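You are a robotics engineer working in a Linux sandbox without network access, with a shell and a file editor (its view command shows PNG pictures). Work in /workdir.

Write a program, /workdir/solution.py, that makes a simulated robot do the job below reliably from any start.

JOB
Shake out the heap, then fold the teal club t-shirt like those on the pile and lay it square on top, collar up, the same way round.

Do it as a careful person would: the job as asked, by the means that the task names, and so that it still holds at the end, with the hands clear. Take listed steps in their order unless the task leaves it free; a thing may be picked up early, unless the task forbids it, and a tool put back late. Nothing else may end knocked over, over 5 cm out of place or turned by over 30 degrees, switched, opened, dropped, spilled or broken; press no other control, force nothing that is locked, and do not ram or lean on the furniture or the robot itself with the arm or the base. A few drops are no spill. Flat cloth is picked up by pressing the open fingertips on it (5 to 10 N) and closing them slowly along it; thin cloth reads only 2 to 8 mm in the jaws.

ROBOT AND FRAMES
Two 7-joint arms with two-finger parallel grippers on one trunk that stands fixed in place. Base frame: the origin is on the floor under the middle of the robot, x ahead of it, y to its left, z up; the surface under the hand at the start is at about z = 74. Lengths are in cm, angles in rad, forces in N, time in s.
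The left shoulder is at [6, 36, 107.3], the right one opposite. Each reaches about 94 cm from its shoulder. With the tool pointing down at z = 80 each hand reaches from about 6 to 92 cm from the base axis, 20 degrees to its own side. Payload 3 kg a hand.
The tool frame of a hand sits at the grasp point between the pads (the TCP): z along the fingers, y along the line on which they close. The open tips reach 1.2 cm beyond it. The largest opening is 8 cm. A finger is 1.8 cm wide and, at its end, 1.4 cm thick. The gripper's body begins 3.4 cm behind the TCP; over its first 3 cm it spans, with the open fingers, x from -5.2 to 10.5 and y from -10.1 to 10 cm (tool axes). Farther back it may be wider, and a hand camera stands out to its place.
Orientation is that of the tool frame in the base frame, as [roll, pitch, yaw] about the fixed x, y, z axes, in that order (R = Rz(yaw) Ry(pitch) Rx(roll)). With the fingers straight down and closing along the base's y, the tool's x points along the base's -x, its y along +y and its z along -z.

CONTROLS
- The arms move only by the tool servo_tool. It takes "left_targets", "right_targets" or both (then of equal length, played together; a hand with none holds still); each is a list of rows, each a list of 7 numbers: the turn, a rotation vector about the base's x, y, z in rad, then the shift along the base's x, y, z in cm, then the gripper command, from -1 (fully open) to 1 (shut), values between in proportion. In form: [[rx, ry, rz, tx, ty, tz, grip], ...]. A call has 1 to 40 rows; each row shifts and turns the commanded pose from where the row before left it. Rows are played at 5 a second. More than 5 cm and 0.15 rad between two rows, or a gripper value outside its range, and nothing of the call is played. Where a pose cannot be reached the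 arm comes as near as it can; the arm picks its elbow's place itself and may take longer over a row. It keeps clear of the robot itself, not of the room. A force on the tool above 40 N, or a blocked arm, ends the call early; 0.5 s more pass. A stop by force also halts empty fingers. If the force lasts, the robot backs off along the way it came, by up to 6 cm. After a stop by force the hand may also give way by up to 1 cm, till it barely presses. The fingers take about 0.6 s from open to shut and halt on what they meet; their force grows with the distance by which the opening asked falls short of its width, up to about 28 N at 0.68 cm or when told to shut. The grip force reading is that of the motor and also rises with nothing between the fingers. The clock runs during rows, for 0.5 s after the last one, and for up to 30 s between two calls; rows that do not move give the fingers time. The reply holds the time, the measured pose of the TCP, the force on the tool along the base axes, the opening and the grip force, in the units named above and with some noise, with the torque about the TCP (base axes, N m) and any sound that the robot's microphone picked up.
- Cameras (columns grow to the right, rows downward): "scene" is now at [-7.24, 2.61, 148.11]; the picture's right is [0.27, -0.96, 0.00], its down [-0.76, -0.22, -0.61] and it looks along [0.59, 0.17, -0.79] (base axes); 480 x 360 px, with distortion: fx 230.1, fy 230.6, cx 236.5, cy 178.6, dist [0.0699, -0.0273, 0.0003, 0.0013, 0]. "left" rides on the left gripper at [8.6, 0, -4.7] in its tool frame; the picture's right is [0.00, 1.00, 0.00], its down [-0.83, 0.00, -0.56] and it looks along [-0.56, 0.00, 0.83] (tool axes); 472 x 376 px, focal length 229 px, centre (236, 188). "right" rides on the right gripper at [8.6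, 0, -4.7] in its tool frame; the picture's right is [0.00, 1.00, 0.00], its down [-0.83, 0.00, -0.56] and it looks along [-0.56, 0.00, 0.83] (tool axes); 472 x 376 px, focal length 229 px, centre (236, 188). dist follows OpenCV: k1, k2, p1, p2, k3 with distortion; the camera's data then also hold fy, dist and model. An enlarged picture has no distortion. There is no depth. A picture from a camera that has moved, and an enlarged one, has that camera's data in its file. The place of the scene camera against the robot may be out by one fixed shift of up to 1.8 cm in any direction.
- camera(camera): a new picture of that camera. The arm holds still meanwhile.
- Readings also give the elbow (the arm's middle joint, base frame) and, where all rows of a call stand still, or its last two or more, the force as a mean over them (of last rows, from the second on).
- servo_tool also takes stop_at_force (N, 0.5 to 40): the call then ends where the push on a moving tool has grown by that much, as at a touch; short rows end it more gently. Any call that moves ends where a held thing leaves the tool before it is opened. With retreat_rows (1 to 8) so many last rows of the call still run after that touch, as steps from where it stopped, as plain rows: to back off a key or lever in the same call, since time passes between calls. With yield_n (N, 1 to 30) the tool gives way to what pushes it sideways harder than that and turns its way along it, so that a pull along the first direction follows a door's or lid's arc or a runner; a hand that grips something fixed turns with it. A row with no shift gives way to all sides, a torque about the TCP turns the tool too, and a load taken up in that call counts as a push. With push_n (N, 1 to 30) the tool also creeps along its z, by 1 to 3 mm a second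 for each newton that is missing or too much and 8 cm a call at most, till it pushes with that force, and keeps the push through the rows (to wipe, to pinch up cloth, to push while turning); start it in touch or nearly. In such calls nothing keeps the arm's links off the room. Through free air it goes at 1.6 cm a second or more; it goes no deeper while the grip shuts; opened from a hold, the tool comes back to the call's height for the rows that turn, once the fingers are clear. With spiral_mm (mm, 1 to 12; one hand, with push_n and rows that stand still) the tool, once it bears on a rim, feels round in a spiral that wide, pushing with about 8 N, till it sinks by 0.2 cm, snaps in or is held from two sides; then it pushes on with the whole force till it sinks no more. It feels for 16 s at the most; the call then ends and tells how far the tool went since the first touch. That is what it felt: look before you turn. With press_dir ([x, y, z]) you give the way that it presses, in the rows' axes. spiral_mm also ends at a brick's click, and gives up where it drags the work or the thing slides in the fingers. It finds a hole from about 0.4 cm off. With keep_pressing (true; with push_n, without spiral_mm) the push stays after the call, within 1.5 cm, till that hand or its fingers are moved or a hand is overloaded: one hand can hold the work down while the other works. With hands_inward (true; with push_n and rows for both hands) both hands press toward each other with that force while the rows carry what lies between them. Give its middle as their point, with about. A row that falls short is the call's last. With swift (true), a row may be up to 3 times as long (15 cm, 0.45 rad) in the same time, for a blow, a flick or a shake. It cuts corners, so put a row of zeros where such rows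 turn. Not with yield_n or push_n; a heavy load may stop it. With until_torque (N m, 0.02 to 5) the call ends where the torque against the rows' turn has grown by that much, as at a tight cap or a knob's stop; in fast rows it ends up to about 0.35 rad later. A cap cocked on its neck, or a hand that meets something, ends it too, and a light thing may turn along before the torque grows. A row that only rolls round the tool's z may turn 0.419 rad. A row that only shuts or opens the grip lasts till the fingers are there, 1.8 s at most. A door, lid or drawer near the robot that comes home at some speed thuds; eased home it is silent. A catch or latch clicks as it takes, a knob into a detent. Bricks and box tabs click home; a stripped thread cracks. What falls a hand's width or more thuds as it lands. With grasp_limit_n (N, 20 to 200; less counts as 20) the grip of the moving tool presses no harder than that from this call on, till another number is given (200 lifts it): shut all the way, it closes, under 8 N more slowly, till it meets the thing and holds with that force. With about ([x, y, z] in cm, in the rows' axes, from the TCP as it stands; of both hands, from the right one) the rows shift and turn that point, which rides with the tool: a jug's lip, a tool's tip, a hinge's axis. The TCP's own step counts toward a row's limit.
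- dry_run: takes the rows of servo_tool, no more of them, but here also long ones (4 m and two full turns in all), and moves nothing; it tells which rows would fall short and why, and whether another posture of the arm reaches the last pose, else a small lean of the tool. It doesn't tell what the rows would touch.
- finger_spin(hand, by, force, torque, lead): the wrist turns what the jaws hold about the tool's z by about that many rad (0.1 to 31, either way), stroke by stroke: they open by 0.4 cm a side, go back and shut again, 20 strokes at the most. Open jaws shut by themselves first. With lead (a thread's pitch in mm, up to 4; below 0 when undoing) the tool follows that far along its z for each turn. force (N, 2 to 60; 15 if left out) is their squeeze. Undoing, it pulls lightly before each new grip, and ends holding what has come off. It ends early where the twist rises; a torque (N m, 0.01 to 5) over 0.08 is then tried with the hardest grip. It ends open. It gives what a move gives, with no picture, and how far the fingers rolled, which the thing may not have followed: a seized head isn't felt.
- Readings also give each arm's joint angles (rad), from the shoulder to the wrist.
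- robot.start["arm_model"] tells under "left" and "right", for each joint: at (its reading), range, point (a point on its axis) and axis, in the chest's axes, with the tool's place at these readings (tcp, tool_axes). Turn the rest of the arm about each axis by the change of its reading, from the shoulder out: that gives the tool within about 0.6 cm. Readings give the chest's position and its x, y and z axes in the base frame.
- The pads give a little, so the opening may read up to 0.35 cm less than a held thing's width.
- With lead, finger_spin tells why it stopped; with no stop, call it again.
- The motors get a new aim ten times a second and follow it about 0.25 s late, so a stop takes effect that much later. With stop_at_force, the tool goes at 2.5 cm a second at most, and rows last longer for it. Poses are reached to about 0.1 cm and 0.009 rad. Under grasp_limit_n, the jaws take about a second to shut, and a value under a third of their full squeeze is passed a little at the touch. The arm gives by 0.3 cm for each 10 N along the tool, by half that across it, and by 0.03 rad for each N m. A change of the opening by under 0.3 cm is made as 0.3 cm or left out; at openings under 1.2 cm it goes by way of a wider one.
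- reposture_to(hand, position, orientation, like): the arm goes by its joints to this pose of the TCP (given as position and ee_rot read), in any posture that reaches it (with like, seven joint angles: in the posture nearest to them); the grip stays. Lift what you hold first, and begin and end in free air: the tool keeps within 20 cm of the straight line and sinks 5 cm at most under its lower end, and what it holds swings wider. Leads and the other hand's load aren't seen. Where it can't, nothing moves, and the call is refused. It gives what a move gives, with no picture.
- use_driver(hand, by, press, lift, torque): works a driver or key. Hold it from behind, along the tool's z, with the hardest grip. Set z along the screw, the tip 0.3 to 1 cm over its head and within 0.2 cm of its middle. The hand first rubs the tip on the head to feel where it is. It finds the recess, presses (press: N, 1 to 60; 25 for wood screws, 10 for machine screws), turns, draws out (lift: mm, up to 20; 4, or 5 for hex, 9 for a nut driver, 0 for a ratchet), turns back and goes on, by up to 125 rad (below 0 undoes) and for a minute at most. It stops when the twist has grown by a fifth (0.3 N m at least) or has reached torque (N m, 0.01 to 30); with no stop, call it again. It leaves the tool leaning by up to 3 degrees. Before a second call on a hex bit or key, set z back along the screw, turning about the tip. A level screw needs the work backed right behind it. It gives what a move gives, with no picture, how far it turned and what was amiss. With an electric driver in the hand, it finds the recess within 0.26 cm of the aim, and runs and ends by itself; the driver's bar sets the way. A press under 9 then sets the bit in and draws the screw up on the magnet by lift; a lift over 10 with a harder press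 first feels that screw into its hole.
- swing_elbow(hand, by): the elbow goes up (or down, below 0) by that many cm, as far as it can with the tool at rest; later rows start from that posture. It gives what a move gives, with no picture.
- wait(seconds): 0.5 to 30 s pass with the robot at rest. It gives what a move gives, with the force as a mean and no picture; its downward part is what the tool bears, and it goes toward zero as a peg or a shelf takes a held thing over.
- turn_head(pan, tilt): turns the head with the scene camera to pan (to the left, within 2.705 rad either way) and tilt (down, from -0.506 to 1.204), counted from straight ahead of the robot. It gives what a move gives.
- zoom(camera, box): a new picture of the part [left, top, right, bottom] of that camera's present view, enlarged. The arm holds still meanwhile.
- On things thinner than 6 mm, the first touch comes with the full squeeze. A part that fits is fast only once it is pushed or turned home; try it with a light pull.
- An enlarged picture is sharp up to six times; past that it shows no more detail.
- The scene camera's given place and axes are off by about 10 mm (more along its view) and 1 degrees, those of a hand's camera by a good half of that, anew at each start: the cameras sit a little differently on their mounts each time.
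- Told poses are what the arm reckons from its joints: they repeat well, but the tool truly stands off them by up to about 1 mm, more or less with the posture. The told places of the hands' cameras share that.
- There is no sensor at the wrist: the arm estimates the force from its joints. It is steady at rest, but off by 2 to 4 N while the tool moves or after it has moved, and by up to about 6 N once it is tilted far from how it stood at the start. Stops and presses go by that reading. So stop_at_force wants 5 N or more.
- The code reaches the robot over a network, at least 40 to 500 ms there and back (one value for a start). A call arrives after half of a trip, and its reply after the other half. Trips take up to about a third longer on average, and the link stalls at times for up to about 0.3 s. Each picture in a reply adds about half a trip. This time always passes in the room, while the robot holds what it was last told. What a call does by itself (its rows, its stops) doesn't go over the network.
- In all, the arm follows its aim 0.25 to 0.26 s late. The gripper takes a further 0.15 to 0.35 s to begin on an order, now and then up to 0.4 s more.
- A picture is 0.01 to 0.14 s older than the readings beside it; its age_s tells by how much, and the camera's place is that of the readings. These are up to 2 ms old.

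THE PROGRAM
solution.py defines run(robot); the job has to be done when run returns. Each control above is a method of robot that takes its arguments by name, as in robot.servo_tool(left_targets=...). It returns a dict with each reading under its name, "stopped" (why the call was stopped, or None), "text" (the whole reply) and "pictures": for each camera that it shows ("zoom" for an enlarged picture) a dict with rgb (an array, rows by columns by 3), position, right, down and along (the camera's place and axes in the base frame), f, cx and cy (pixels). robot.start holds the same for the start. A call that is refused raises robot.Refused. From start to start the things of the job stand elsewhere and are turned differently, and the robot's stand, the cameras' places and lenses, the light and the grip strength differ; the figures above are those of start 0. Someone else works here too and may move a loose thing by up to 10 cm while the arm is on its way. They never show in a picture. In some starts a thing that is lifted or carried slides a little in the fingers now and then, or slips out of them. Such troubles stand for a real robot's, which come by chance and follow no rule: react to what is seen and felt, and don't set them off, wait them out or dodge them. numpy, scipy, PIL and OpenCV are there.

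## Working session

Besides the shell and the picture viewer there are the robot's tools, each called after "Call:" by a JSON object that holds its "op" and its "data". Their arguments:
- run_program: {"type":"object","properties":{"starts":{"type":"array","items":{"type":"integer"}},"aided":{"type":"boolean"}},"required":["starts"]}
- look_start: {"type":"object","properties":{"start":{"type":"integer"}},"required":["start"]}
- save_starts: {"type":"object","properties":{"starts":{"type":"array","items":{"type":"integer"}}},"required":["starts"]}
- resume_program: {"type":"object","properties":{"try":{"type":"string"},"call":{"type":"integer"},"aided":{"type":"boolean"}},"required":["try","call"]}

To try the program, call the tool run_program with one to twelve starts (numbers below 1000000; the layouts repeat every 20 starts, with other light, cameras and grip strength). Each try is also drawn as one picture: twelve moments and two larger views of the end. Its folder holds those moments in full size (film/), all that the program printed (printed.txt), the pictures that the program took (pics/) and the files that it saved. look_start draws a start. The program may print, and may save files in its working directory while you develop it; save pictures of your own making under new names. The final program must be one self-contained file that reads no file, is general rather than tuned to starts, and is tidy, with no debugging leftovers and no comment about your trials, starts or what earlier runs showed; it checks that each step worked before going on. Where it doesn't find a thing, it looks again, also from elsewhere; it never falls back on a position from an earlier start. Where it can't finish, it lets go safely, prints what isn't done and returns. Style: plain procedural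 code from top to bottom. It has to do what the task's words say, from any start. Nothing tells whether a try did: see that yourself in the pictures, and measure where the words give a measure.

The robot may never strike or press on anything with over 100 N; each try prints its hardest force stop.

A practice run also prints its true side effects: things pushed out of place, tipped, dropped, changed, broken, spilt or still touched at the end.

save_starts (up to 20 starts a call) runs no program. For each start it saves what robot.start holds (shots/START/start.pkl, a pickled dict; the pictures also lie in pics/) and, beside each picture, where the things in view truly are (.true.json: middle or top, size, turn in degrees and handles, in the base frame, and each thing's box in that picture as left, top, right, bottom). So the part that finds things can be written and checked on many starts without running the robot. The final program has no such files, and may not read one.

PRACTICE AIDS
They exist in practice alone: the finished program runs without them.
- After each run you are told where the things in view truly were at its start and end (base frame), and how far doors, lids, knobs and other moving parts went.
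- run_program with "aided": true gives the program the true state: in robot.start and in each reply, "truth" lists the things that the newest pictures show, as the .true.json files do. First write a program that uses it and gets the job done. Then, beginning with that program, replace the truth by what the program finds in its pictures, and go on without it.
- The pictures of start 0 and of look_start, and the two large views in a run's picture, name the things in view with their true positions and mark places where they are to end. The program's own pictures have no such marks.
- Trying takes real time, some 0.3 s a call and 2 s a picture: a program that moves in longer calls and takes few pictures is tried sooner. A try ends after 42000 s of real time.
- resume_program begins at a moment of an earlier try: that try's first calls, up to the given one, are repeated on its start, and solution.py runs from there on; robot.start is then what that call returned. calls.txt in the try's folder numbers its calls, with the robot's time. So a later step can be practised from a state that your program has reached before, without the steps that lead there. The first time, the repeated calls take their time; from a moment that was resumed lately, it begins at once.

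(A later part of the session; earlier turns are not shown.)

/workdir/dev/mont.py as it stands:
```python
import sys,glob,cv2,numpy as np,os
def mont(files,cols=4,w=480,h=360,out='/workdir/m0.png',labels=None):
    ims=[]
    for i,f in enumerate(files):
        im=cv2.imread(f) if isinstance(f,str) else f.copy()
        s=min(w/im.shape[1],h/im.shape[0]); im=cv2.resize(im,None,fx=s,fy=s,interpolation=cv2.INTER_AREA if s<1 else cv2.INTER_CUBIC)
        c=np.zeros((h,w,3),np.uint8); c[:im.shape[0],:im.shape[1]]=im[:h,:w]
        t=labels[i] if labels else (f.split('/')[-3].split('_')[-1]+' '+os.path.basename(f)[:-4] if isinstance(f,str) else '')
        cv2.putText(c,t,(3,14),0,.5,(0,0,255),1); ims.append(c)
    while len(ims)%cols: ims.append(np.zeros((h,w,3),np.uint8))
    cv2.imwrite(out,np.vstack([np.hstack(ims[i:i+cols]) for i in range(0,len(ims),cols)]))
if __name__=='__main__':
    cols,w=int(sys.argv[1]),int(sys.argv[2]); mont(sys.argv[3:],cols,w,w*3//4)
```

View /workdir/m0.png

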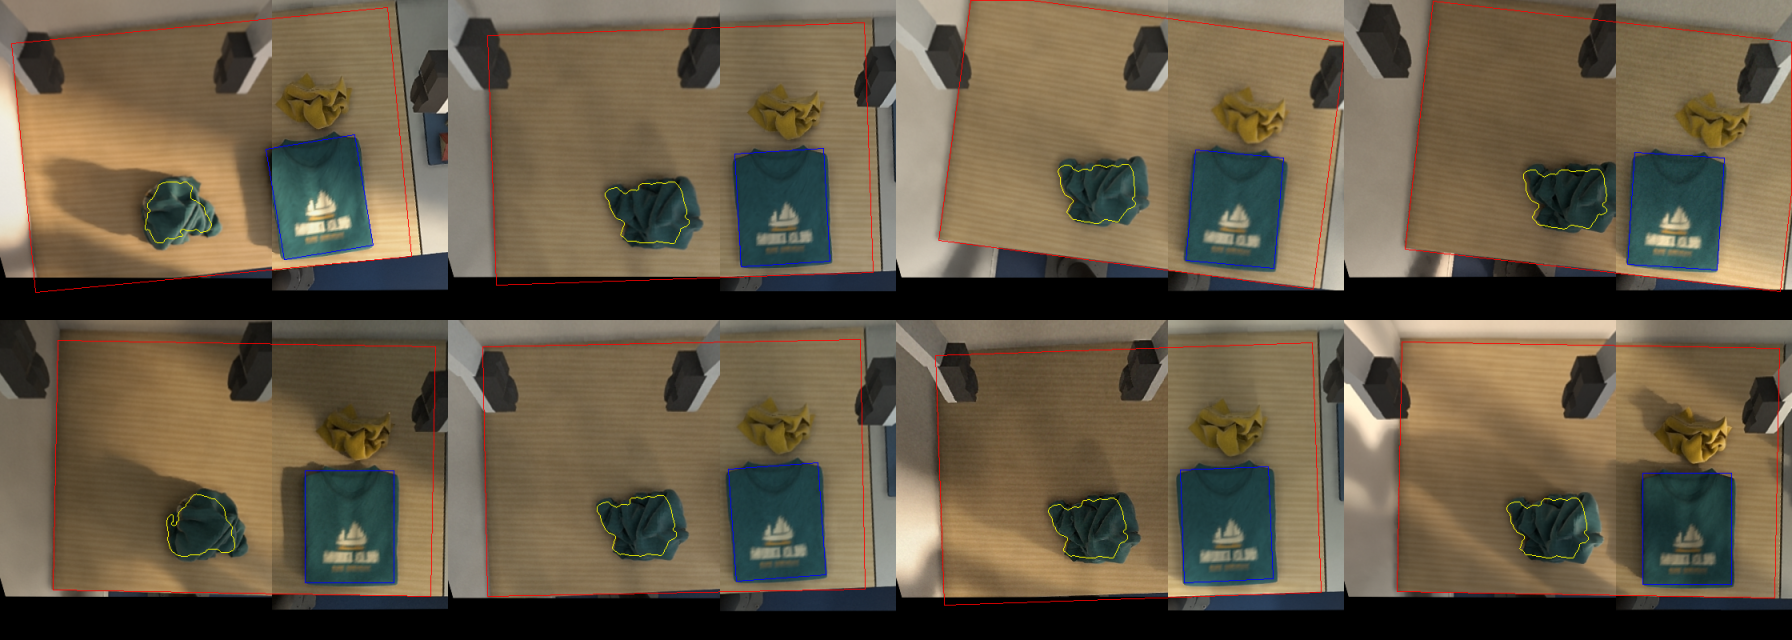

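Call:
{"op": "run_program", "data": {"starts": [0,1,2,4,5,6,10,11,12,15,16,18], "aided": true}}

```text
start 0: the program ran to its end; ended at 107 s after 55 calls; force stops 2, the hardest at 53 N; side effects: club tee is still touched; picture: runs/008_start0/film.png
truly, at the start (base frame, cm): teal club t-shirt middle [47.5, 8.2, 78.4], its own corners (two of the hem, then the upper outer ends) [[56.7, 9.8, 74.3], [46.6, 6.2, 74.2], [54.3, 21.4, 75.2], [54.9, 2.9, 74.1]], the middle of its top edge [36.3, 10.3, 74.4], 12% lying open; folded club t-shirt middle [51.4, -33.0, 76.9], turned -84.0 degrees; folded club t-shirt middle [52.3, -33.4, 74.9], turned -85.0 degrees; yellow cloth middle [79.0, -33.2, 76.6], its own corners [[76.8, -33.4, 74.1], [83.3, -43.1, 75.6], [84.5, -24.4, 76.0], [79.5, -19.3, 74.2]], 21% lying open
truly, at the end (base frame, cm): teal club t-shirt middle [74.3, -25.1, 93.1], its own corners (two of the hem, then the upper outer ends) [[82.0, -31.2, 89.8], [75.3, -28.5, 129.7], [81.5, -21.5, 82.0], [68.7, -9.4, 74.4]], the middle of its top edge [76.2, -29.2, 74.2], 9% lying open; folded club t-shirt middle [51.4, -33.0, 76.9], turned -84.0 degrees
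table [20.5 55.7] 6.0 pile {'centre': [51.5, -33.5], 'yaw': 7.1, 'z': 76.6, 'length': 34.9, 'width': 27.8}
hang right 45.5
pinch {'l': ([59.4, -18.7, 91.0], 0.0)}
pinch {'l': ([54.3, -8.9, 75.4], 0.42)}
hang left 76.5
pinch {'r': ([50.6, 14.8, 75.5], 0.42)}
stretch 76.5 -> 72.9 [-0.1, -3.2, -2.9] [-0.4, 0.5, -0.6]
hang right 77.5
pinch {'l': ([49.1, 1.8, 75.4], 0.42)}
stretch 77.5 -> 80.3 [0.2, -5.2, -2.6] [-0.7, 4.6, -0.9]
profile [1, 9, 16, 20, 25, 26, 28, 32, 32, 34, 34, 35, 36, 37, 38, 38, 38, 40, 34, 17, 14, 12, 9, 7, 4]
hem right? 9.3 < 17.0 true [[55.0, 81.0, 70.0, 2.0], [44.0, 4.0, 49.0, 80.0]]
pinch {'l': ([64.2, -2.2, 105.8], 0.0)}
Traceback (most recent call last):
  File "solution.py", line 559, in run
    job(Spy(robot))
    ~~~^^^^^^^^^^^^
  File "solution.py", line 499, in run
    span = take_shoulder(robot, span)
  File "solution.py", line 482, in take_shoulder
    raise Lost("the shoulder could not be pinched")
<run_path>.Lost: the shoulder could not be pinched

calls 55 sim 106.7 real 2692

start 1: the program ran to its end; ended at 173 s after 74 calls; force stops 0; side effects: none; picture: runs/008_start1/film.png
truly, at the start (base frame, cm): teal club t-shirt middle [42.7, 11.7, 78.4], its own corners (two of the hem, then the upper outer ends) [[33.3, 10.8, 74.3], [43.7, 13.6, 74.2], [34.8, -0.9, 75.2], [35.7, 17.6, 74.1]], the middle of its top edge [53.6, 8.7, 74.4], 12% lying open; folded club t-shirt middle [44.1, -32.3, 76.9], turned -89.0 degrees; folded club t-shirt middle [44.9, -32.7, 74.9], turned -90.0 degrees
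truly, at the end (base frame, cm): teal club t-shirt middle [28.9, 28.6, 74.6], its own corners (two of the hem, then the upper outer ends) [[24.5, -9.9, 62.4], [42.5, 22.6, 74.2], [43.5, 40.8, 74.2], [36.4, 36.0, 76.5]], the middle of its top edge [27.2, 53.5, 74.2], 34% lying open; folded club t-shirt middle [44.1, -32.3, 76.9], turned -89.0 degrees; folded club t-shirt middle [44.9, -32.7, 74.9], turned -90.0 degrees
table [20.8 55.1] 1.0 pile {'centre': [43.2, -32.3], 'yaw': 1.8, 'z': 77.0, 'length': 34.8, 'width': 27.4}
hang right 42.0
pinch {'l': ([49.2, -0.3, 75.7], 0.41)}
hang left 70.5
pinch {'r': ([50.7, 14.8, 75.8], 0.8)}
stretch 70.5 -> 69.1 [-2.3, -1.6, 1.4] [-1.6, 5.1, -0.1]
hang right 75.0
pinch {'l': ([46.6, -7.3, 75.5], 0.39)}
stretch 75.0 -> 71.5 [-0.7, -2.5, 1.9] [-3.5, 4.7, -0.1]
hang left 70.25
pinch {'r': ([56.0, 4.0, 75.4], 0.41)}
stretch 70.2 -> 76.9 [-1.0, 0.5, 0.6] [-1.8, 2.4, -0.7]
profile [3, 14, 15, 17, 20, 21, 23, 24, 22, 24, 28, 30, 32, 33, 30, 26, 29, 30, 26, 23, 19, 15, 12, 8, 4, 1]
hem right? 10.3 < 16.2 true [[77.0, 61.0, 16.0, 52.0], [2.0, 44.0, 78.0, 53.0]]
pinch {'l': ([42.6, 30.0, 75.5], 0.31)}
stretch 62 -> 63.1 [-1.7, -1.5, -0.5] [0.4, 3.5, -0.4]
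calls 74 sim 172.4 real 3338

start 2: the program ran to its end; ended at 94 s after 43 calls; force stops 0; side effects: club tee is still touched; picture: runs/008_start2/film.png
truly, at the start (base frame, cm): teal club t-shirt middle [47.2, 9.4, 78.4], its own corners (two of the hem, then the upper outer ends) [[56.4, 11.0, 74.3], [46.3, 7.4, 74.2], [54.0, 22.5, 75.2], [54.6, 4.1, 74.1]], the middle of its top edge [36.0, 11.5, 74.4], 12% lying open; folded club t-shirt middle [51.0, -31.9, 76.9], turned -84.0 degrees; folded club t-shirt middle [51.9, -32.2, 74.9], turned -85.0 degrees; yellow cloth middle [78.6, -32.1, 76.6], its own corners [[76.4, -32.3, 74.1], [82.9, -42.0, 75.6], [84.2, -23.3, 76.0], [79.1, -18.2, 74.2]], 21% lying open
truly, at the end (base frame, cm): teal club t-shirt middle [49.5, -26.4, 97.7], its own corners (two of the hem, then the upper outer ends) [[39.1, -31.8, 106.7], [49.0, -29.6, 132.9], [47.7, -34.2, 83.0], [63.5, -15.5, 74.8]], the middle of its top edge [41.9, -18.8, 76.2], 15% lying open; folded club t-shirt middle [51.0, -31.9, 76.9], turned -84.0 degrees; folded club t-shirt middle [51.9, -32.2, 74.9], turned -85.0 degrees; yellow cloth middle [78.6, -32.1, 76.6], its own corners [[76.4, -32.3, 74.1], [82.9, -42.0, 75.6], [84.2, -23.3, 76.0], [79.1, -18.2, 74.2]], 21% lying open
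table [21.5 55.8] 5.0 pile {'centre': [50.8, -32.8], 'yaw': 7.1, 'z': 77.4, 'length': 34.7, 'width': 27.7}
hang right 37.25
pinch {'l': ([57.5, -2.4, 75.4], 0.52)}
hang left 69.75
pinch {'r': ([55.4, 9.6, 75.6], 0.63)}
stretch 69.8 -> 72.3 [0.9, -2.6, -1.1] [1.3, 3.5, -1.5]
hang right 80.75
pinch {'l': ([56.6, -26.7, 90.6], 0.0)}
pinch {'l': ([56.4, -27.0, 89.4], 0.0)}
Traceback (most recent call last):
  File "solution.py", line 559, in run
    job(Spy(robot))
    ~~~^^^^^^^^^^^^
  File "solution.py", line 498, in run
    span = take_diagonal(robot)
  File "solution.py", line 445, in take_diagonal
    take_tip(robot, hand)
    ~~~~~~~~^^^^^^^^^^^^^
  File "solution.py", line 391, in take_tip
    raise Lost("the tip of the shirt could not be pinched")
<run_path>.Lost: the tip of the shirt could not be pinched

calls 43 sim 94.0 real 2328

start 4: the program ran to its end; ended at 177 s after 81 calls; force stops 0; side effects: none; picture: runs/008_start4/film.png
truly, at the start (base frame, cm): teal club t-shirt middle [45.2, 11.9, 78.4], its own corners (two of the hem, then the upper outer ends) [[35.9, 10.8, 74.3], [46.2, 13.7, 74.2], [37.6, -0.9, 75.2], [38.2, 17.6, 74.1]], the middle of its top edge [56.3, 9.1, 74.4], 12% lying open; folded club t-shirt middle [47.8, -32.8, 76.9], turned -87.0 degrees
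truly, at the end (base frame, cm): teal club t-shirt middle [88.4, 30.4, 76.4], its own corners (two of the hem, then the upper outer ends) [[89.2, 17.8, 75.5], [98.9, 7.3, 74.2], [81.9, 14.5, 74.1], [85.4, 46.9, 81.9]], the middle of its top edge [91.4, 41.9, 74.5], 24% lying open; folded club t-shirt middle [47.8, -32.8, 76.9], turned -87.0 degrees; folded club t-shirt middle [48.7, -33.2, 74.9], turned -89.0 degrees
table [24.3 54.9] 1.5 pile {'centre': [47.8, -32.8], 'yaw': 3.2, 'z': 77.2, 'length': 34.6, 'width': 27.5}
hang right 40.0
pinch {'l': ([48.9, 1.1, 75.7], 0.79)}
hang left 64.75
pinch {'r': ([60.6, 8.4, 75.9], 0.76)}
hang right 62.75
pinch {'l': ([52.8, 10.2, 75.6], 0.48)}
hang left 72.0
pinch {'r': ([57.7, 14.6, 75.6], 0.29)}
stretch 72.0 -> 71.2 [1.8, -2.8, 0.3] [-1.1, 3.8, -3.6]
hang right 76.0
pinch {'l': ([39.5, 0.5, 75.4], 0.61)}
stretch 76.0 -> 75.3 [-0.6, -4.5, 0.0] [-1.4, 5.7, -3.2]
profile [1, 10, 18, 24, 28, 28, 26, 21, 21, 20, 23, 28, 30, 32, 34, 36, 36, 32, 28, 23, 19, 15, 11, 6]
hem right? 14.6 < 19.6 true [[64.0, 69.0, 35.0, 29.0], [31.0, 15.0, 56.0, 67.0]]
pinch {'l': ([49.2, 32.2, 75.4], 0.34)}
stretch 62 -> 70.9 [0.2, -3.1, 0.5] [-1.9, 3.2, -1.3]
calls 81 sim 177.0 real 3251

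start 5: the program ran to its end; ended at 79 s after 38 calls; force stops 0; side effects: club tee is still touched; picture: runs/008_start5/film.png
truly, at the start (base frame, cm): teal club t-shirt middle [46.7, 7.0, 78.4], its own corners (two of the hem, then the upper outer ends) [[56.0, 8.0, 74.3], [45.7, 5.2, 74.2], [54.4, 19.7, 75.2], [53.7, 1.2, 74.1]], the middle of its top edge [35.7, 9.9, 74.4], 12% lying open; folded club t-shirt middle [47.5, -34.3, 76.9], turned -88.0 degrees; folded club t-shirt middle [48.4, -34.7, 74.9], turned -90.0 degrees; yellow cloth middle [75.1, -36.6, 76.6], its own corners [[72.8, -36.6, 74.1], [78.6, -46.7, 75.6], [81.2, -28.1, 76.0], [76.5, -22.7, 74.2]], 21% lying open
truly, at the end (base frame, cm): teal club t-shirt middle [37.6, -2.0, 75.8], its own corners (two of the hem, then the upper outer ends) [[50.1, -1.0, 74.1], [28.5, -30.1, 78.0], [65.2, -11.8, 74.6], [23.4, 11.6, 76.2]], the middle of its top edge [47.4, 21.2, 74.2], 45% lying open; folded club t-shirt middle [47.5, -34.3, 76.9], turned -88.0 degrees; folded club t-shirt middle [48.4, -34.7, 74.9], turned -90.0 degrees; yellow cloth middle [75.1, -36.6, 76.6], its own corners [[72.8, -36.6, 74.1], [78.6, -46.7, 75.6], [81.2, -28.1, 76.0], [76.5, -22.7, 74.2]], 21% lying open
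table [22.3 56.1] 2.0 pile {'centre': [47.3, -34.9], 'yaw': 2.1, 'z': 77.8, 'length': 34.7, 'width': 27.7}
hang right 43.25
pinch {'l': ([54.6, -2.3, 75.4], 0.39)}
hang left 85.0
pinch {'r': ([50.8, 28.1, 75.6], 0.48)}
stretch 85.0 -> 80.9 [1.2, -5.9, 0.5] [-0.1, 6.8, -0.2]
profile [2, 7, 11, 15, 19, 23, 26, 27, 29, 32, 33, 34, 34, 36, 36, 36, 36, 37, 37, 38, 29, 15, 13, 11, 9, 8, 3]
hem right? 10.1 < 13.5 true [[55.0, 80.0, 72.0, 2.0], [44.0, 8.0, 44.0, 78.0]]
Traceback (most recent call last):
  File "solution.py", line 559, in run
    job(Spy(robot))
    ~~~^^^^^^^^^^^^
  File "solution.py", line 499, in run
    span = take_shoulder(robot, span)
  File "solution.py", line 475, in take_shoulder
    raise Lost("no shoulder in sight")
<run_path>.Lost: no shoulder in sight

calls 38 sim 78.7 real 1899

start 6: the program ran to its end; ended at 118 s after 52 calls; force stops 0; side effects: none; picture: runs/008_start6/film.png
truly, at the start (base frame, cm): teal club t-shirt middle [45.0, 8.8, 78.4], its own corners (two of the hem, then the upper outer ends) [[54.3, 10.3, 74.3], [44.1, 6.8, 74.2], [52.0, 21.9, 75.2], [52.3, 3.4, 74.1]], the middle of its top edge [33.9, 11.0, 74.4], 12% lying open; folded club t-shirt middle [48.5, -34.4, 76.9], turned -83.0 degrees; folded club t-shirt middle [49.2, -34.5, 74.9], turned -85.0 degrees
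truly, at the end (base frame, cm): teal club t-shirt middle [87.5, 14.1, 75.8], its own corners (two of the hem, then the upper outer ends) [[89.3, -14.0, 74.1], [82.8, -16.9, 74.3], [89.1, 18.5, 74.1], [83.5, 34.3, 74.4]], the middle of its top edge [87.6, 39.8, 75.2], 26% lying open; folded club t-shirt middle [48.5, -34.4, 76.9], turned -83.0 degrees; folded club t-shirt middle [49.2, -34.5, 74.9], turned -85.0 degrees
table [19.5 54.9] 4.5 pile {'centre': [47.6, -34.4], 'yaw': 6.3, 'z': 77.6, 'length': 34.8, 'width': 27.7}
hang right 36.0
pinch {'l': ([60.1, -1.5, 75.3], 0.45)}
hang left 73.5
pinch {'r': ([50.1, 8.1, 75.4], 0.38)}
stretch 73.5 -> 82.2 [0.6, -4.8, 0.7] [-2.9, 3.6, -1.1]
profile [2, 11, 19, 27, 28, 30, 33, 34, 36, 37, 38, 40, 40, 41, 42, 42, 43, 41, 23, 18, 15, 12, 8, 6, 4, 2]
hem right? 7.5 < 20.7 true [[53.0, 82.0, 70.0, 1.0], [45.0, 1.0, 52.0, 82.0]]
pinch {'l': ([59.9, 19.6, 75.5], 0.48)}
stretch 62 -> 66.8 [1.7, -6.9, -1.1] [-3.2, 4.7, -0.9]
calls 52 sim 117.0 real 2616

start 10: the program ran to its end; ended at 195 s after 79 calls; force stops 2, the hardest at 131 N; side effects: none; picture: runs/008_start10/film.png
truly, at the start (base frame, cm): teal club t-shirt middle [45.0, 5.9, 78.4], its own corners (two of the hem, then the upper outer ends) [[35.7, 6.0, 74.3], [46.3, 7.6, 74.2], [35.9, -5.8, 75.2], [38.7, 12.4, 74.1]], the middle of its top edge [55.6, 1.8, 74.4], 12% lying open; folded club t-shirt middle [42.5, -40.0, 76.9], turned -94.0 degrees; folded club t-shirt middle [43.3, -40.4, 74.9], turned -96.0 degrees; yellow cloth middle [69.6, -45.3, 76.6], its own corners [[67.3, -45.1, 74.1], [71.9, -55.8, 75.6], [76.6, -37.6, 76.0], [72.6, -31.7, 74.2]], 21% lying open
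truly, at the end (base frame, cm): teal club t-shirt middle [93.3, 33.6, 77.1], its own corners (two of the hem, then the upper outer ends) [[91.8, 16.5, 74.2], [88.9, 8.6, 74.2], [98.8, 45.3, 75.4], [93.1, 46.9, 74.9]], the middle of its top edge [95.8, 37.5, 80.4], 16% lying open; folded club t-shirt middle [42.5, -40.0, 76.9], turned -94.0 degrees; folded club t-shirt middle [43.3, -40.4, 74.9], turned -96.0 degrees
table [28.8 51.2] -5.5 pile {'centre': [41.6, -40.3], 'yaw': -4.1, 'z': 76.8, 'length': 35.1, 'width': 27.8}
hang right 39.75
pinch {'l': ([51.8, 2.9, 75.8], 0.83)}
hang left 65.25
pinch {'r': ([59.7, 7.7, 75.5], 0.64)}
hang right 63.25
pinch {'l': ([51.4, 14.7, 75.6], 0.43)}
hang left 66.25
pinch {'r': ([61.1, 6.1, 75.6], 0.46)}
hang right 86.0
pinch {'l': ([46.8, -7.1, 75.5], 0.38)}
stretch 86.0 -> 81.8 [-0.3, -8.2, 1.3] [-1.5, 5.5, -0.7]
profile [2, 6, 8, 13, 18, 22, 25, 28, 30, 31, 32, 33, 34, 34, 35, 35, 36, 35, 24, 21, 18, 15, 12, 9, 6, 4, 2]
hem right? 6.6 < 12.1 true [[56.0, 81.0, 61.0, 6.0], [43.0, 2.0, 52.0, 82.0]]
pinch {'l': ([53.6, 15.4, 75.5], 0.34)}
stretch 62 -> 67.0 [1.0, -3.8, 0.7] [-2.5, 1.7, 0.4]
calls 79 sim 193.4 real 3518

start 11: the program ran to its end; ended at 55 s after 32 calls; force stops 0; side effects: club tee is still touched; picture: runs/008_start11/film.png
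truly, at the start (base frame, cm): teal club t-shirt middle [45.5, 6.9, 78.4], its own corners (two of the hem, then the upper outer ends) [[54.8, 8.1, 74.3], [44.6, 5.1, 74.2], [53.0, 19.8, 75.2], [52.7, 1.3, 74.1]], the middle of its top edge [34.5, 9.6, 74.4], 12% lying open; folded club t-shirt middle [47.3, -32.8, 76.9], turned -85.0 degrees; folded club t-shirt middle [48.0, -33.0, 74.9], turned -86.0 degrees; yellow cloth middle [75.0, -35.9, 76.6], its own corners [[72.8, -36.1, 74.1], [78.8, -46.0, 75.6], [80.9, -27.4, 76.0], [76.1, -22.1, 74.2]], 21% lying open
truly, at the end (base frame, cm): teal club t-shirt middle [56.2, 38.9, 97.0], its own corners (two of the hem, then the upper outer ends) [[61.7, 37.8, 85.5], [55.2, 28.8, 74.2], [52.8, 30.7, 75.3], [57.9, 40.7, 134.8]], the middle of its top edge [63.4, 36.7, 99.5], 9% lying open
table [21.4 55.2] 2.5 pile {'centre': [46.2, -33.1], 'yaw': 6.8, 'z': 77.2, 'length': 34.9, 'width': 27.7}
hang right 38.25
pinch {'l': ([54.6, -2.6, 75.5], 0.5)}
hang left 81.0
pinch {'r': ([54.0, 28.7, 82.7], 0.0)}
pinch {'r': ([53.8, 28.8, 82.5], 0.0)}
Traceback (most recent call last):
  File "solution.py", line 559, in run
    job(Spy(robot))
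    ~~~^^^^^^^^^^^^
  File "solution.py", line 498, in run
    span = take_diagonal(robot)
  File "solution.py", line 445, in take_diagonal
    take_tip(robot, hand)
    ~~~~~~~~^^^^^^^^^^^^^
  File "solution.py", line 391, in take_tip
    raise Lost("the tip of the shirt could not be pinched")
<run_path>.Lost: the tip of the shirt could not be pinched

calls 32 sim 54.9 real 1417

start 12: the program ran to its end; ended at 122 s after 52 calls; force stops 0; side effects: none; picture: runs/008_start12/film.png
truly, at the start (base frame, cm): teal club t-shirt middle [45.8, 9.4, 78.4], its own corners (two of the hem, then the upper outer ends) [[55.1, 10.7, 74.3], [44.8, 7.5, 74.2], [53.0, 22.4, 75.2], [53.0, 3.9, 74.1]], the middle of its top edge [34.7, 11.9, 74.4], 12% lying open; folded club t-shirt middle [48.0, -33.5, 76.9], turned -85.0 degrees; folded club t-shirt middle [48.8, -33.8, 74.9], turned -87.0 degrees; yellow cloth middle [75.8, -33.1, 76.6], its own corners [[73.6, -33.2, 74.1], [79.7, -43.1, 75.6], [81.6, -24.4, 76.0], [76.7, -19.2, 74.2]], 21% lying open
truly, at the end (base frame, cm): teal club t-shirt middle [87.0, 10.0, 76.3], its own corners (two of the hem, then the upper outer ends) [[91.6, -20.9, 74.2], [85.3, -19.6, 78.0], [93.8, 14.0, 75.4], [88.4, 27.9, 75.2]], the middle of its top edge [87.5, 37.5, 77.1], 22% lying open; folded club t-shirt middle [48.0, -33.5, 76.9], turned -85.0 degrees; folded club t-shirt middle [48.8, -33.8, 74.9], turned -87.0 degrees
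table [21.3 56.7] 2.5 pile {'centre': [46.4, -34.0], 'yaw': 5.2, 'z': 78.0, 'length': 34.9, 'width': 27.7}
hang right 37.0
pinch {'l': ([58.6, -2.4, 75.2], 0.44)}
hang left 80.0
pinch {'r': ([49.4, 20.3, 75.6], 0.42)}
stretch 80.0 -> 80.3 [-1.1, -5.4, 0.0] [-1.3, 4.5, -2.5]
profile [1, 8, 16, 22, 27, 28, 30, 34, 34, 35, 36, 37, 38, 39, 39, 40, 41, 41, 37, 18, 14, 12, 9, 8, 6, 3]
hem right? 8.4 < 18.4 true [[53.0, 78.0, 69.0, 1.0], [45.0, 3.0, 48.0, 79.0]]
pinch {'l': ([58.2, 23.5, 75.4], 0.36)}
stretch 62 -> 67.2 [-0.8, -3.4, -0.1] [-0.4, 3.7, -1.9]
calls 52 sim 121.3 real 2652

start 15: the program ran to its end; ended at 169 s after 70 calls; force stops 1, the hardest at 220 N; side effects: none; picture: runs/008_start15/film.png
truly, at the start (base frame, cm): teal club t-shirt middle [45.0, 9.5, 78.4], its own corners (two of the hem, then the upper outer ends) [[35.7, 9.0, 74.3], [46.2, 11.2, 74.2], [36.6, -2.8, 75.2], [38.4, 15.6, 74.1]], the middle of its top edge [55.9, 6.0, 74.4], 12% lying open
truly, at the end (base frame, cm): teal club t-shirt middle [37.4, 13.6, 74.3], its own corners (two of the hem, then the upper outer ends) [[48.7, 5.4, 74.6], [26.0, -21.9, 74.5], [64.6, -3.8, 74.3], [25.3, 48.1, 71.0]], the middle of its top edge [56.3, 33.8, 74.2], 61% lying open; folded club t-shirt middle [45.5, -36.6, 76.9], turned -91.0 degrees; folded club t-shirt middle [46.2, -37.1, 74.9], turned -93.0 degrees
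table [25.7 54.1] -1.5 pile {'centre': [44.9, -36.9], 'yaw': 0.0, 'z': 76.8, 'length': 35.0, 'width': 27.5}
hang right 39.25
pinch {'l': ([47.6, 1.9, 75.6], 0.74)}
hang left 67.25
pinch {'r': ([58.0, 9.9, 75.8], 0.69)}
hang right 57.0
pinch {'l': ([44.6, 15.6, 75.5], 0.48)}
hang left 68.75
pinch {'r': ([54.9, 8.4, 75.6], 0.46)}
stretch 68.8 -> 74.8 [-0.8, -4.4, -0.8] [3.2, 6.0, 0.7]
profile [2, 26, 30, 30, 30, 22, 20, 19, 21, 25, 28, 30, 32, 33, 34, 36, 36, 35, 29, 23, 16, 10, 4]
hem right? 17.8 < 25.3 true [[67.0, 72.0, 33.0, 28.0], [40.0, 2.0, 54.0, 73.0]]
pinch {'l': ([50.2, 30.0, 75.5], 0.37)}
stretch 62 -> 70.9 [-1.6, -2.1, -2.3] [4.0, 1.0, 0.7]
calls 70 sim 167.7 real 3241

start 16: the program ran to its end; ended at 108 s after 51 calls; force stops 0; side effects: club tee on the floor; picture: runs/008_start16/film.png
truly, at the start (base frame, cm): teal club t-shirt middle [46.2, 7.0, 78.4], its own corners (two of the hem, then the upper outer ends) [[36.9, 6.4, 74.3], [47.3, 8.8, 74.2], [37.9, -5.3, 75.2], [39.5, 13.1, 74.1]], the middle of its top edge [57.1, 3.6, 74.4], 12% lying open; folded club t-shirt middle [46.8, -38.9, 76.9], turned -91.0 degrees; folded club t-shirt middle [47.7, -39.4, 74.9], turned -92.0 degrees
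truly, at the end (base frame, cm): folded club t-shirt middle [46.8, -38.9, 76.9], turned -91.0 degrees; folded club t-shirt middle [47.7, -39.4, 74.9], turned -92.0 degrees
table [26.6 51.1] -1.5 pile {'centre': [46.5, -39.1], 'yaw': 0.0, 'z': 77.2, 'length': 34.8, 'width': 27.5}
hang right 42.0
pinch {'l': ([54.3, 0.4, 75.5], 0.38)}
hang left 71.5
pinch {'r': ([58.0, 3.4, 75.4], 0.51)}
stretch 71.5 -> 79.1 [1.3, -2.7, -1.9] [-0.3, 2.2, -3.7]
profile [2, 12, 24, 25, 27, 29, 33, 34, 34, 36, 37, 38, 39, 40, 40, 41, 42, 32, 20, 17, 14, 11, 8, 6, 2]
hem right? 8.8 < 20.7 true [[80.0, 56.0, 2.0, 67.0], [3.0, 43.0, 79.0, 51.0]]
pinch {'l': ([57.8, 17.9, 75.5], 0.35)}
stretch 62 -> 64.8 [0.7, -3.1, -1.7] [-0.7, 2.2, -1.8]
Traceback (most recent call last):
  File "solution.py", line 559, in run
    job(Spy(robot))
    ~~~^^^^^^^^^^^^
  File "solution.py", line 504, in run
    rgb, mask = overview(robot)
                ~~~~~~~~^^^^^^^
  File "solution.py", line 326, in overview
    return find_shirt(photo(robot, "left"), z)
  File "solution.py", line 289, in find_shirt
    raise Lost("the shirt is not in sight")
<run_path>.Lost: the shirt is not in sight

calls 51 sim 107.7 real 2753

start 18: the program ran to its end; ended at 115 s after 52 calls; force stops 1, the hardest at 50 N; side effects: none; picture: runs/008_start18/film.png
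truly, at the start (base frame, cm): teal club t-shirt middle [47.1, 4.3, 78.4], its own corners (two of the hem, then the upper outer ends) [[56.5, 4.9, 74.3], [46.0, 2.5, 74.2], [55.4, 16.6, 75.2], [53.8, -1.8, 74.1]], the middle of its top edge [36.2, 7.7, 74.4], 12% lying open; folded club t-shirt middle [46.0, -37.0, 76.9], turned -91.0 degrees; folded club t-shirt middle [46.8, -37.5, 74.9], turned -92.0 degrees; yellow cloth middle [73.4, -40.5, 76.6], its own corners [[71.2, -40.5, 74.1], [76.4, -50.9, 75.6], [79.9, -32.4, 76.0], [75.5, -26.8, 74.2]], 21% lying open
truly, at the end (base frame, cm): teal club t-shirt middle [41.3, 20.6, 74.1], its own corners (two of the hem, then the upper outer ends) [[63.6, -10.9, 74.2], [24.5, -17.1, 70.5], [41.6, 30.8, 75.3], [69.7, 42.4, 74.1]], the middle of its top edge [33.9, 50.6, 74.2], 77% lying open; folded club t-shirt middle [46.0, -37.0, 76.9], turned -91.0 degrees; folded club t-shirt middle [46.8, -37.5, 74.9], turned -92.0 degrees
table [26.7 54.9] -2.0 pile {'centre': [45.3, -38.0], 'yaw': -1.0, 'z': 78.0, 'length': 34.9, 'width': 27.9}
hang right 35.75
pinch {'l': ([60.4, -4.0, 75.5], 0.42)}
hang left 71.5
pinch {'r': ([54.1, 4.7, 75.5], 0.36)}
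stretch 71.5 -> 80.4 [2.4, -5.9, 2.8] [1.8, 6.8, -0.2]
profile [2, 8, 16, 22, 28, 29, 31, 34, 35, 36, 37, 38, 38, 40, 40, 41, 41, 42, 38, 20, 16, 13, 9, 8, 6, 4]
hem right? 8.0 < 18.3 true [[53.0, 81.0, 71.0, 2.0], [45.0, 3.0, 51.0, 80.0]]
pinch {'l': ([62.5, 17.2, 75.5], 0.21)}
stretch 62 -> 65.2 [1.5, -4.3, 2.1] [0.7, 5.3, -0.2]
calls 52 sim 115.0 real 2676
```

```bash
cd /workdir; for s in 0 1 2 4 5 6 10 11 12 15 16 18; do echo "== $s"; grep -E -A2 '^\[[0-9]+\].* t [0-9.]+ [a-zA-Z]' runs/008_start$s/log.txt | grep -v '^--' | awk '/stretch/ && /force|push|touch/ {skip=3} skip>0{skip--;next} {print}' | cut -c1-170; done
```

```text
== 0
[48] servo_tool take_shoulder/shake rows 8 real 22 t 92.9 stopped in row 2 (left hand): the force on the tool passed its limit at 53 N (the readings are from after the st
     l [ 63.3  51.9 134.3] w 0.42 F [1.6, -5.1, -4.7] elb [  6.  37. 140.] q [-0.13 -0.24 -0.07  1.91 -0.45  0.81 -1.46]
     r [ 71.5 -25.8 133.6] w 0.37 F [0.8, 2.9, -2.6] elb [ 14. -34. 139.] q [ 0.13  0.01  0.05  1.6  -0.13  0.94 -1.46]
[49] servo_tool take_shoulder/move_pair rows 12 real 57 t 96.0 stopped in row 2 (left hand): the force on the tool passed its limit at 47 N (the readings are from after t
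     l [ 66.3  52.2 132.4] w 0.42 F [-0.9, -2.4, -3.1] elb [ 16.  21. 135.] q [-1.73 -0.63  1.19  1.84  0.52  0.82 -2.05]
     r [ 74.1 -25.2 133.3] w 0.37 F [-2.5, 2.6, 3.2] elb [ 17. -34. 138.] q [ 0.13  0.1   0.05  1.49 -0.12  0.95 -1.47]
== 1
== 2
== 4
== 5
== 6
== 10
[24] servo_tool take_diagonal/trail rows 10 real 87 t 56.1 stopped in row 10 (left hand): the force on the tool passed its limit at 81 N (the readings are from after the 
     l [ 56.9  39.4 121.4] w 0.77 F [-1.1, -3.8, 2.0] elb [  4.  37. 140.] q [ 0.08 -0.31 -0.13  2.1  -0.03  1.11 -1.61]
     r [ 52.1 -15.4 106. ] w 8.0 F [-2.2, 0.3, 1.9] elb [ 10. -34. 140.] q [ 0.35 -0.12  0.07  2.23  0.02  1.02 -1.17]
[42] servo_tool take_diagonal/trail rows 9 real 55 t 103.8 stopped in row 9 (left hand): the force on the tool passed its limit at 131 N (the readings are from after the 
     l [ 56.8  39.4 122.3] w 0.43 F [-0.6, -2.8, 0.1] elb [  4.  38. 140.] q [ 0.11 -0.32 -0.16  2.09 -0.04  1.11 -1.6 ]
     r [ 52.1 -15.5 106. ] w 8.0 F [-1.2, 0.3, 1.5] elb [ 10. -34. 140.] q [ 0.37 -0.11  0.05  2.23  0.01  1.03 -1.16]
== 11
== 12
== 15
[65] servo_tool lay_flat/move_pair rows 15 real 53 t 162.5 stopped in row 15 (right hand): the force on the tool passed its limit at 220 N (the readings are from after th
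     l [26.6 46.1 78.6] w 0.35 F [1.1, 0.1, -1.6] elb [ 18.  38. 138.] q [-0.14  0.13 -0.08  2.91 -0.85  0.71 -0.99]
     r [ 24.9 -22.9  78.8] w 0.39 F [2.2, 2.2, 0.1] elb [ 15. -31. 138.] q [ 0.5   0.07  0.03  2.94  0.42  0.58 -1.41]
== 16
== 18
[48] servo_tool lay_flat/let_go rows 1 real 24 t 111.7 stopped in row 1 (left hand): the force on the tool passed its limit at 50 N (the readings are from after the stop)
     l [25.5 47.  77.2] w 3.95 F [-0.2, 1.3, 9.9] elb [ 20.  40. 137.] q [-0.38  0.2   0.1   2.88 -0.93  0.73 -0.96]
     r [ 23.2 -16.3  77.2] w 3.96 F [-0.4, 0.8, 0.2] elb [ 22. -34. 136.] q [-0.29  0.33  0.86  2.85  0.09  0.51 -1.02]
```

```bash
cd /workdir; for s in 4 6 10 12 16 18; do echo "== $s"; grep -E -A3 'lay_flat/move_pair|run/move_pair|\] servo_tool shake|servo_tool move_pair' runs/008_start$s/log.txt | grep -v '^--' | cut -c1-330|tail -n 8; done; python3 dev/mont.py 4 480 $(for s in 1 4 6 10 12 15 16 18; do ls runs/008_start$s/pics/*_scene.png | tail -n 1; done) $(for s in 1 15 18; do ls runs/008_start$s/d*_flat.png; done)
```

```text
== 4
[74] servo_tool shake rows 8 real 22 t 166.7 
     l [ 66.6  48.  138. ] w 0.33 F [1.0, -0.1, -0.4] elb [ 10.  36. 140.] q [-0.12 -0.14  0.    1.7  -0.42  0.93 -1.53]
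     r [ 68.3 -20.9 138.1] w 0.27 F [0.6, 1.1, -3.2] elb [ 13. -34. 139.] q [ 0.26 -0.02  0.01  1.52 -0.18  1.06 -1.28]
     TRUE [[69.5, 0.9, 115.7], [70.1, -12.0, 127.0], [59.3, 9.5, 95.6], [67.7, 48.5, 136.2]] neck [69.1, 35.1, 101.2] open 0.15 top 138.9
[76] servo_tool lay_flat/move_pair rows 15 real 17 t 168.4 
     l [ 88.4  48.6 138.1] w 0.33 F [-1.0, 0.1, 2.0] elb [ 30.  39. 130.] q [-0.12  0.56 -0.    0.91 -0.43  0.68 -1.48]
     r [ 88.3 -20.3 138. ] w 0.27 F [-1.2, 0.4, -3.9] elb [ 34. -30. 124.] q [ 0.24  0.78 -0.08  0.47 -0.14  0.98 -1.36]
     TRUE [[91.6, 1.5, 116.1], [91.3, -11.5, 127.5], [84.7, 10.4, 95.0], [90.2, 48.9, 136.9]] neck [94.1, 35.8, 101.8] open 0.15 top 138.7
== 6
[45] servo_tool shake rows 8 real 35 t 106.6 
     l [ 62.   50.4 138. ] w 0.34 F [2.4, -1.9, 0.3] elb [ 22.  15. 126.] q [-1.96 -1.09  0.93  1.78  1.11  1.29 -2.39]
     r [ 67.1 -14.5 138.1] w 0.35 F [-4.2, 1.8, -0.3] elb [ 14. -33. 139.] q [ 0.4   0.02 -0.    1.46 -0.26  1.11 -1.21]
     TRUE [[65.2, -7.0, 93.4], [67.5, -15.8, 137.5], [66.5, 36.7, 120.5], [62.7, 45.0, 87.9]] neck [62.9, 54.3, 124.6] open 0.09 top 139.0
[47] servo_tool lay_flat/move_pair rows 15 real 29 t 108.8 
     l [ 84.  52. 138.] w 0.32 F [1.3, -3.1, -0.5] elb [ 32.  26. 124.] q [-2.5  -1.07  1.36  1.15  1.4   0.92 -2.17]
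     r [ 86.1 -12.9 137.8] w 0.35 F [-5.0, 1.7, -1.0] elb [ 33. -27. 124.] q [ 0.35  0.78 -0.06  0.47 -0.25  1.02 -1.29]
     TRUE [[87.0, -4.8, 92.9], [86.7, -14.2, 137.3], [89.9, 38.2, 121.5], [90.8, 47.1, 88.6]] neck [85.6, 55.9, 125.1] open 0.12 top 138.4
== 10
[72] servo_tool shake rows 8 real 25 t 181.4 
     l [ 69.8  39.3 138.1] w 0.34 F [-0.4, -2.8, 1.7] elb [ 13.  35. 139.] q [-0.22 -0.04  0.27  1.57 -0.5   1.04 -1.49]
     r [ 63.6 -25.5 138. ] w 0.42 F [-2.5, 1.0, -0.2] elb [ 14. -12. 128.] q [-1.64 -1.02  0.94  1.65  1.17  1.5  -1.92]
     TRUE [[65.7, -17.0, 94.5], [64.4, -26.1, 136.7], [72.3, 24.5, 118.0], [69.9, 35.4, 91.0]] neck [70.9, 42.8, 128.4] open 0.11 top 139.0
[74] servo_tool lay_flat/move_pair rows 15 real 26 t 184.3 
     l [ 90.5  37.3 137.8] w 0.32 F [1.0, -2.5, 1.2] elb [ 35.  34. 123.] q [-0.02  0.82  0.24  0.45 -0.73  0.98 -1.48]
     r [ 85.5 -27.5 138. ] w 0.42 F [-1.5, 0.7, 0.8] elb [ 29. -21. 125.] q [-2.27 -1.03  1.38  1.04  1.45  1.07 -1.8 ]
     TRUE [[86.5, -19.4, 94.9], [86.7, -28.1, 137.1], [93.9, 22.4, 118.2], [87.2, 33.7, 91.1]] neck [91.4, 40.8, 128.5] open 0.13 top 138.8
== 12
[45] servo_tool shake rows 8 real 34 t 111.1 
     l [ 63.5  50.7 138.1] w 0.34 F [-1.7, -1.3, -0.9] elb [  7.  37. 140.] q [-0.03 -0.22 -0.13  1.79 -0.42  0.91 -1.55]
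     r [ 66.4 -14.6 138.2] w 0.4 F [0.4, 2.1, -1.2] elb [ 13. -33. 139.] q [ 0.25 -0.01  0.15  1.5  -0.25  1.09 -1.18]
     TRUE [[66.4, -6.6, 93.7], [67.7, -16.0, 134.5], [66.2, 30.7, 117.5], [64.9, 45.1, 92.5]] neck [64.1, 52.0, 130.4] open 0.09 top 138.8
[47] servo_tool lay_flat/move_pair rows 15 real 30 t 113.5 
     l [ 85.6  51.6 138. ] w 0.34 F [-1.0, -1.7, -0.5] elb [ 26.  39. 133.] q [-0.08  0.43 -0.14  1.13 -0.31  0.58 -1.53]
     r [ 86.4 -13.6 137.9] w 0.4 F [-0.8, 2.0, -1.7] elb [ 33. -27. 123.] q [ 0.29  0.8   0.09  0.44 -0.38  1.03 -1.24]
     TRUE [[88.2, -5.2, 93.3], [88.6, -14.9, 134.6], [88.2, 31.6, 117.7], [91.1, 46.3, 92.8]] neck [86.8, 52.9, 130.5] open 0.1 top 138.5
== 16
[45] servo_tool shake rows 8 real 56 t 97.5 
     l [ 68.4  42.1 138. ] w 0.34 F [1.7, -1.8, -0.4] elb [ 11.  36. 140.] q [-0.17 -0.09  0.16  1.64 -0.47  1.   -1.47]
     r [ 66.7 -20.8 138. ] w 0.49 F [-2.2, 1.4, -3.2] elb [ 12. -34. 139.] q [ 0.35 -0.07 -0.06  1.57 -0.19  1.06 -1.22]
     TRUE [[65.4, -23.8, 137.7], [72.0, 20.6, 129.4], [67.8, 39.4, 91.9], [71.5, 26.1, 116.3]] neck [70.3, 45.1, 129.9] open 0.14 top 139.6
[47] servo_tool lay_flat/move_pair rows 15 real 116 t 102.3 
     l [25.4 43.1 77. ] w 0.31 F [1.5, -2.3, -1.7] elb [ 20.  39. 137.] q [-0.3   0.2   0.17  2.9  -0.82  0.73 -0.92]
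     r [ 23.7 -19.7  77. ] w 0.48 F [2.4, 0.5, 1.6] elb [ 17. -28. 137.] q [ 0.58  0.18  0.06  2.87  0.55  0.58 -1.43]
     TRUE [[22.8, -22.7, 78.2], [30.4, 21.7, 76.0], [66.1, 38.7, 74.6], [43.7, 26.2, 75.1]] neck [28.8, 46.4, 74.2] open 0.44 top 78.6
== 18
[45] servo_tool shake rows 8 real 33 t 105.0 
     l [ 68.3  45.4 138.1] w 0.2 F [0.7, -1.8, 1.1] elb [ 11.  36. 140.] q [-0.2  -0.09  0.13  1.65 -0.43  0.96 -1.55]
     r [ 66.2 -17.8 138. ] w 0.29 F [0.7, 4.5, -0.7] elb [ 12. -32. 139.] q [-0.62 -0.09  0.9   1.56 -0.12  1.06 -1.2 ]
     TRUE [[65.4, -9.6, 92.4], [65.5, -20.7, 136.8], [70.7, 30.2, 118.5], [65.0, 41.4, 89.0]] neck [68.2, 48.7, 126.2] open 0.09 top 138.3
[47] servo_tool lay_flat/move_pair rows 15 real 97 t 110.5 
     l [25.6 47.  76.9] w 0.18 F [-1.5, -0.7, 3.9] elb [ 20.  41. 136.] q [-0.38  0.22  0.1   2.88 -0.93  0.73 -0.96]
     r [ 23.2 -16.3  77. ] w 0.27 F [-0.9, 1.1, -0.8] elb [ 23. -34. 135.] q [-0.28  0.34  0.85  2.85  0.09  0.5  -1.01]
     TRUE [[64.0, -10.8, 74.2], [21.5, -18.1, 75.7], [42.0, 30.8, 75.1], [69.7, 42.4, 74.1]] neck [33.7, 50.4, 74.2] open 0.78 top 77.3
```

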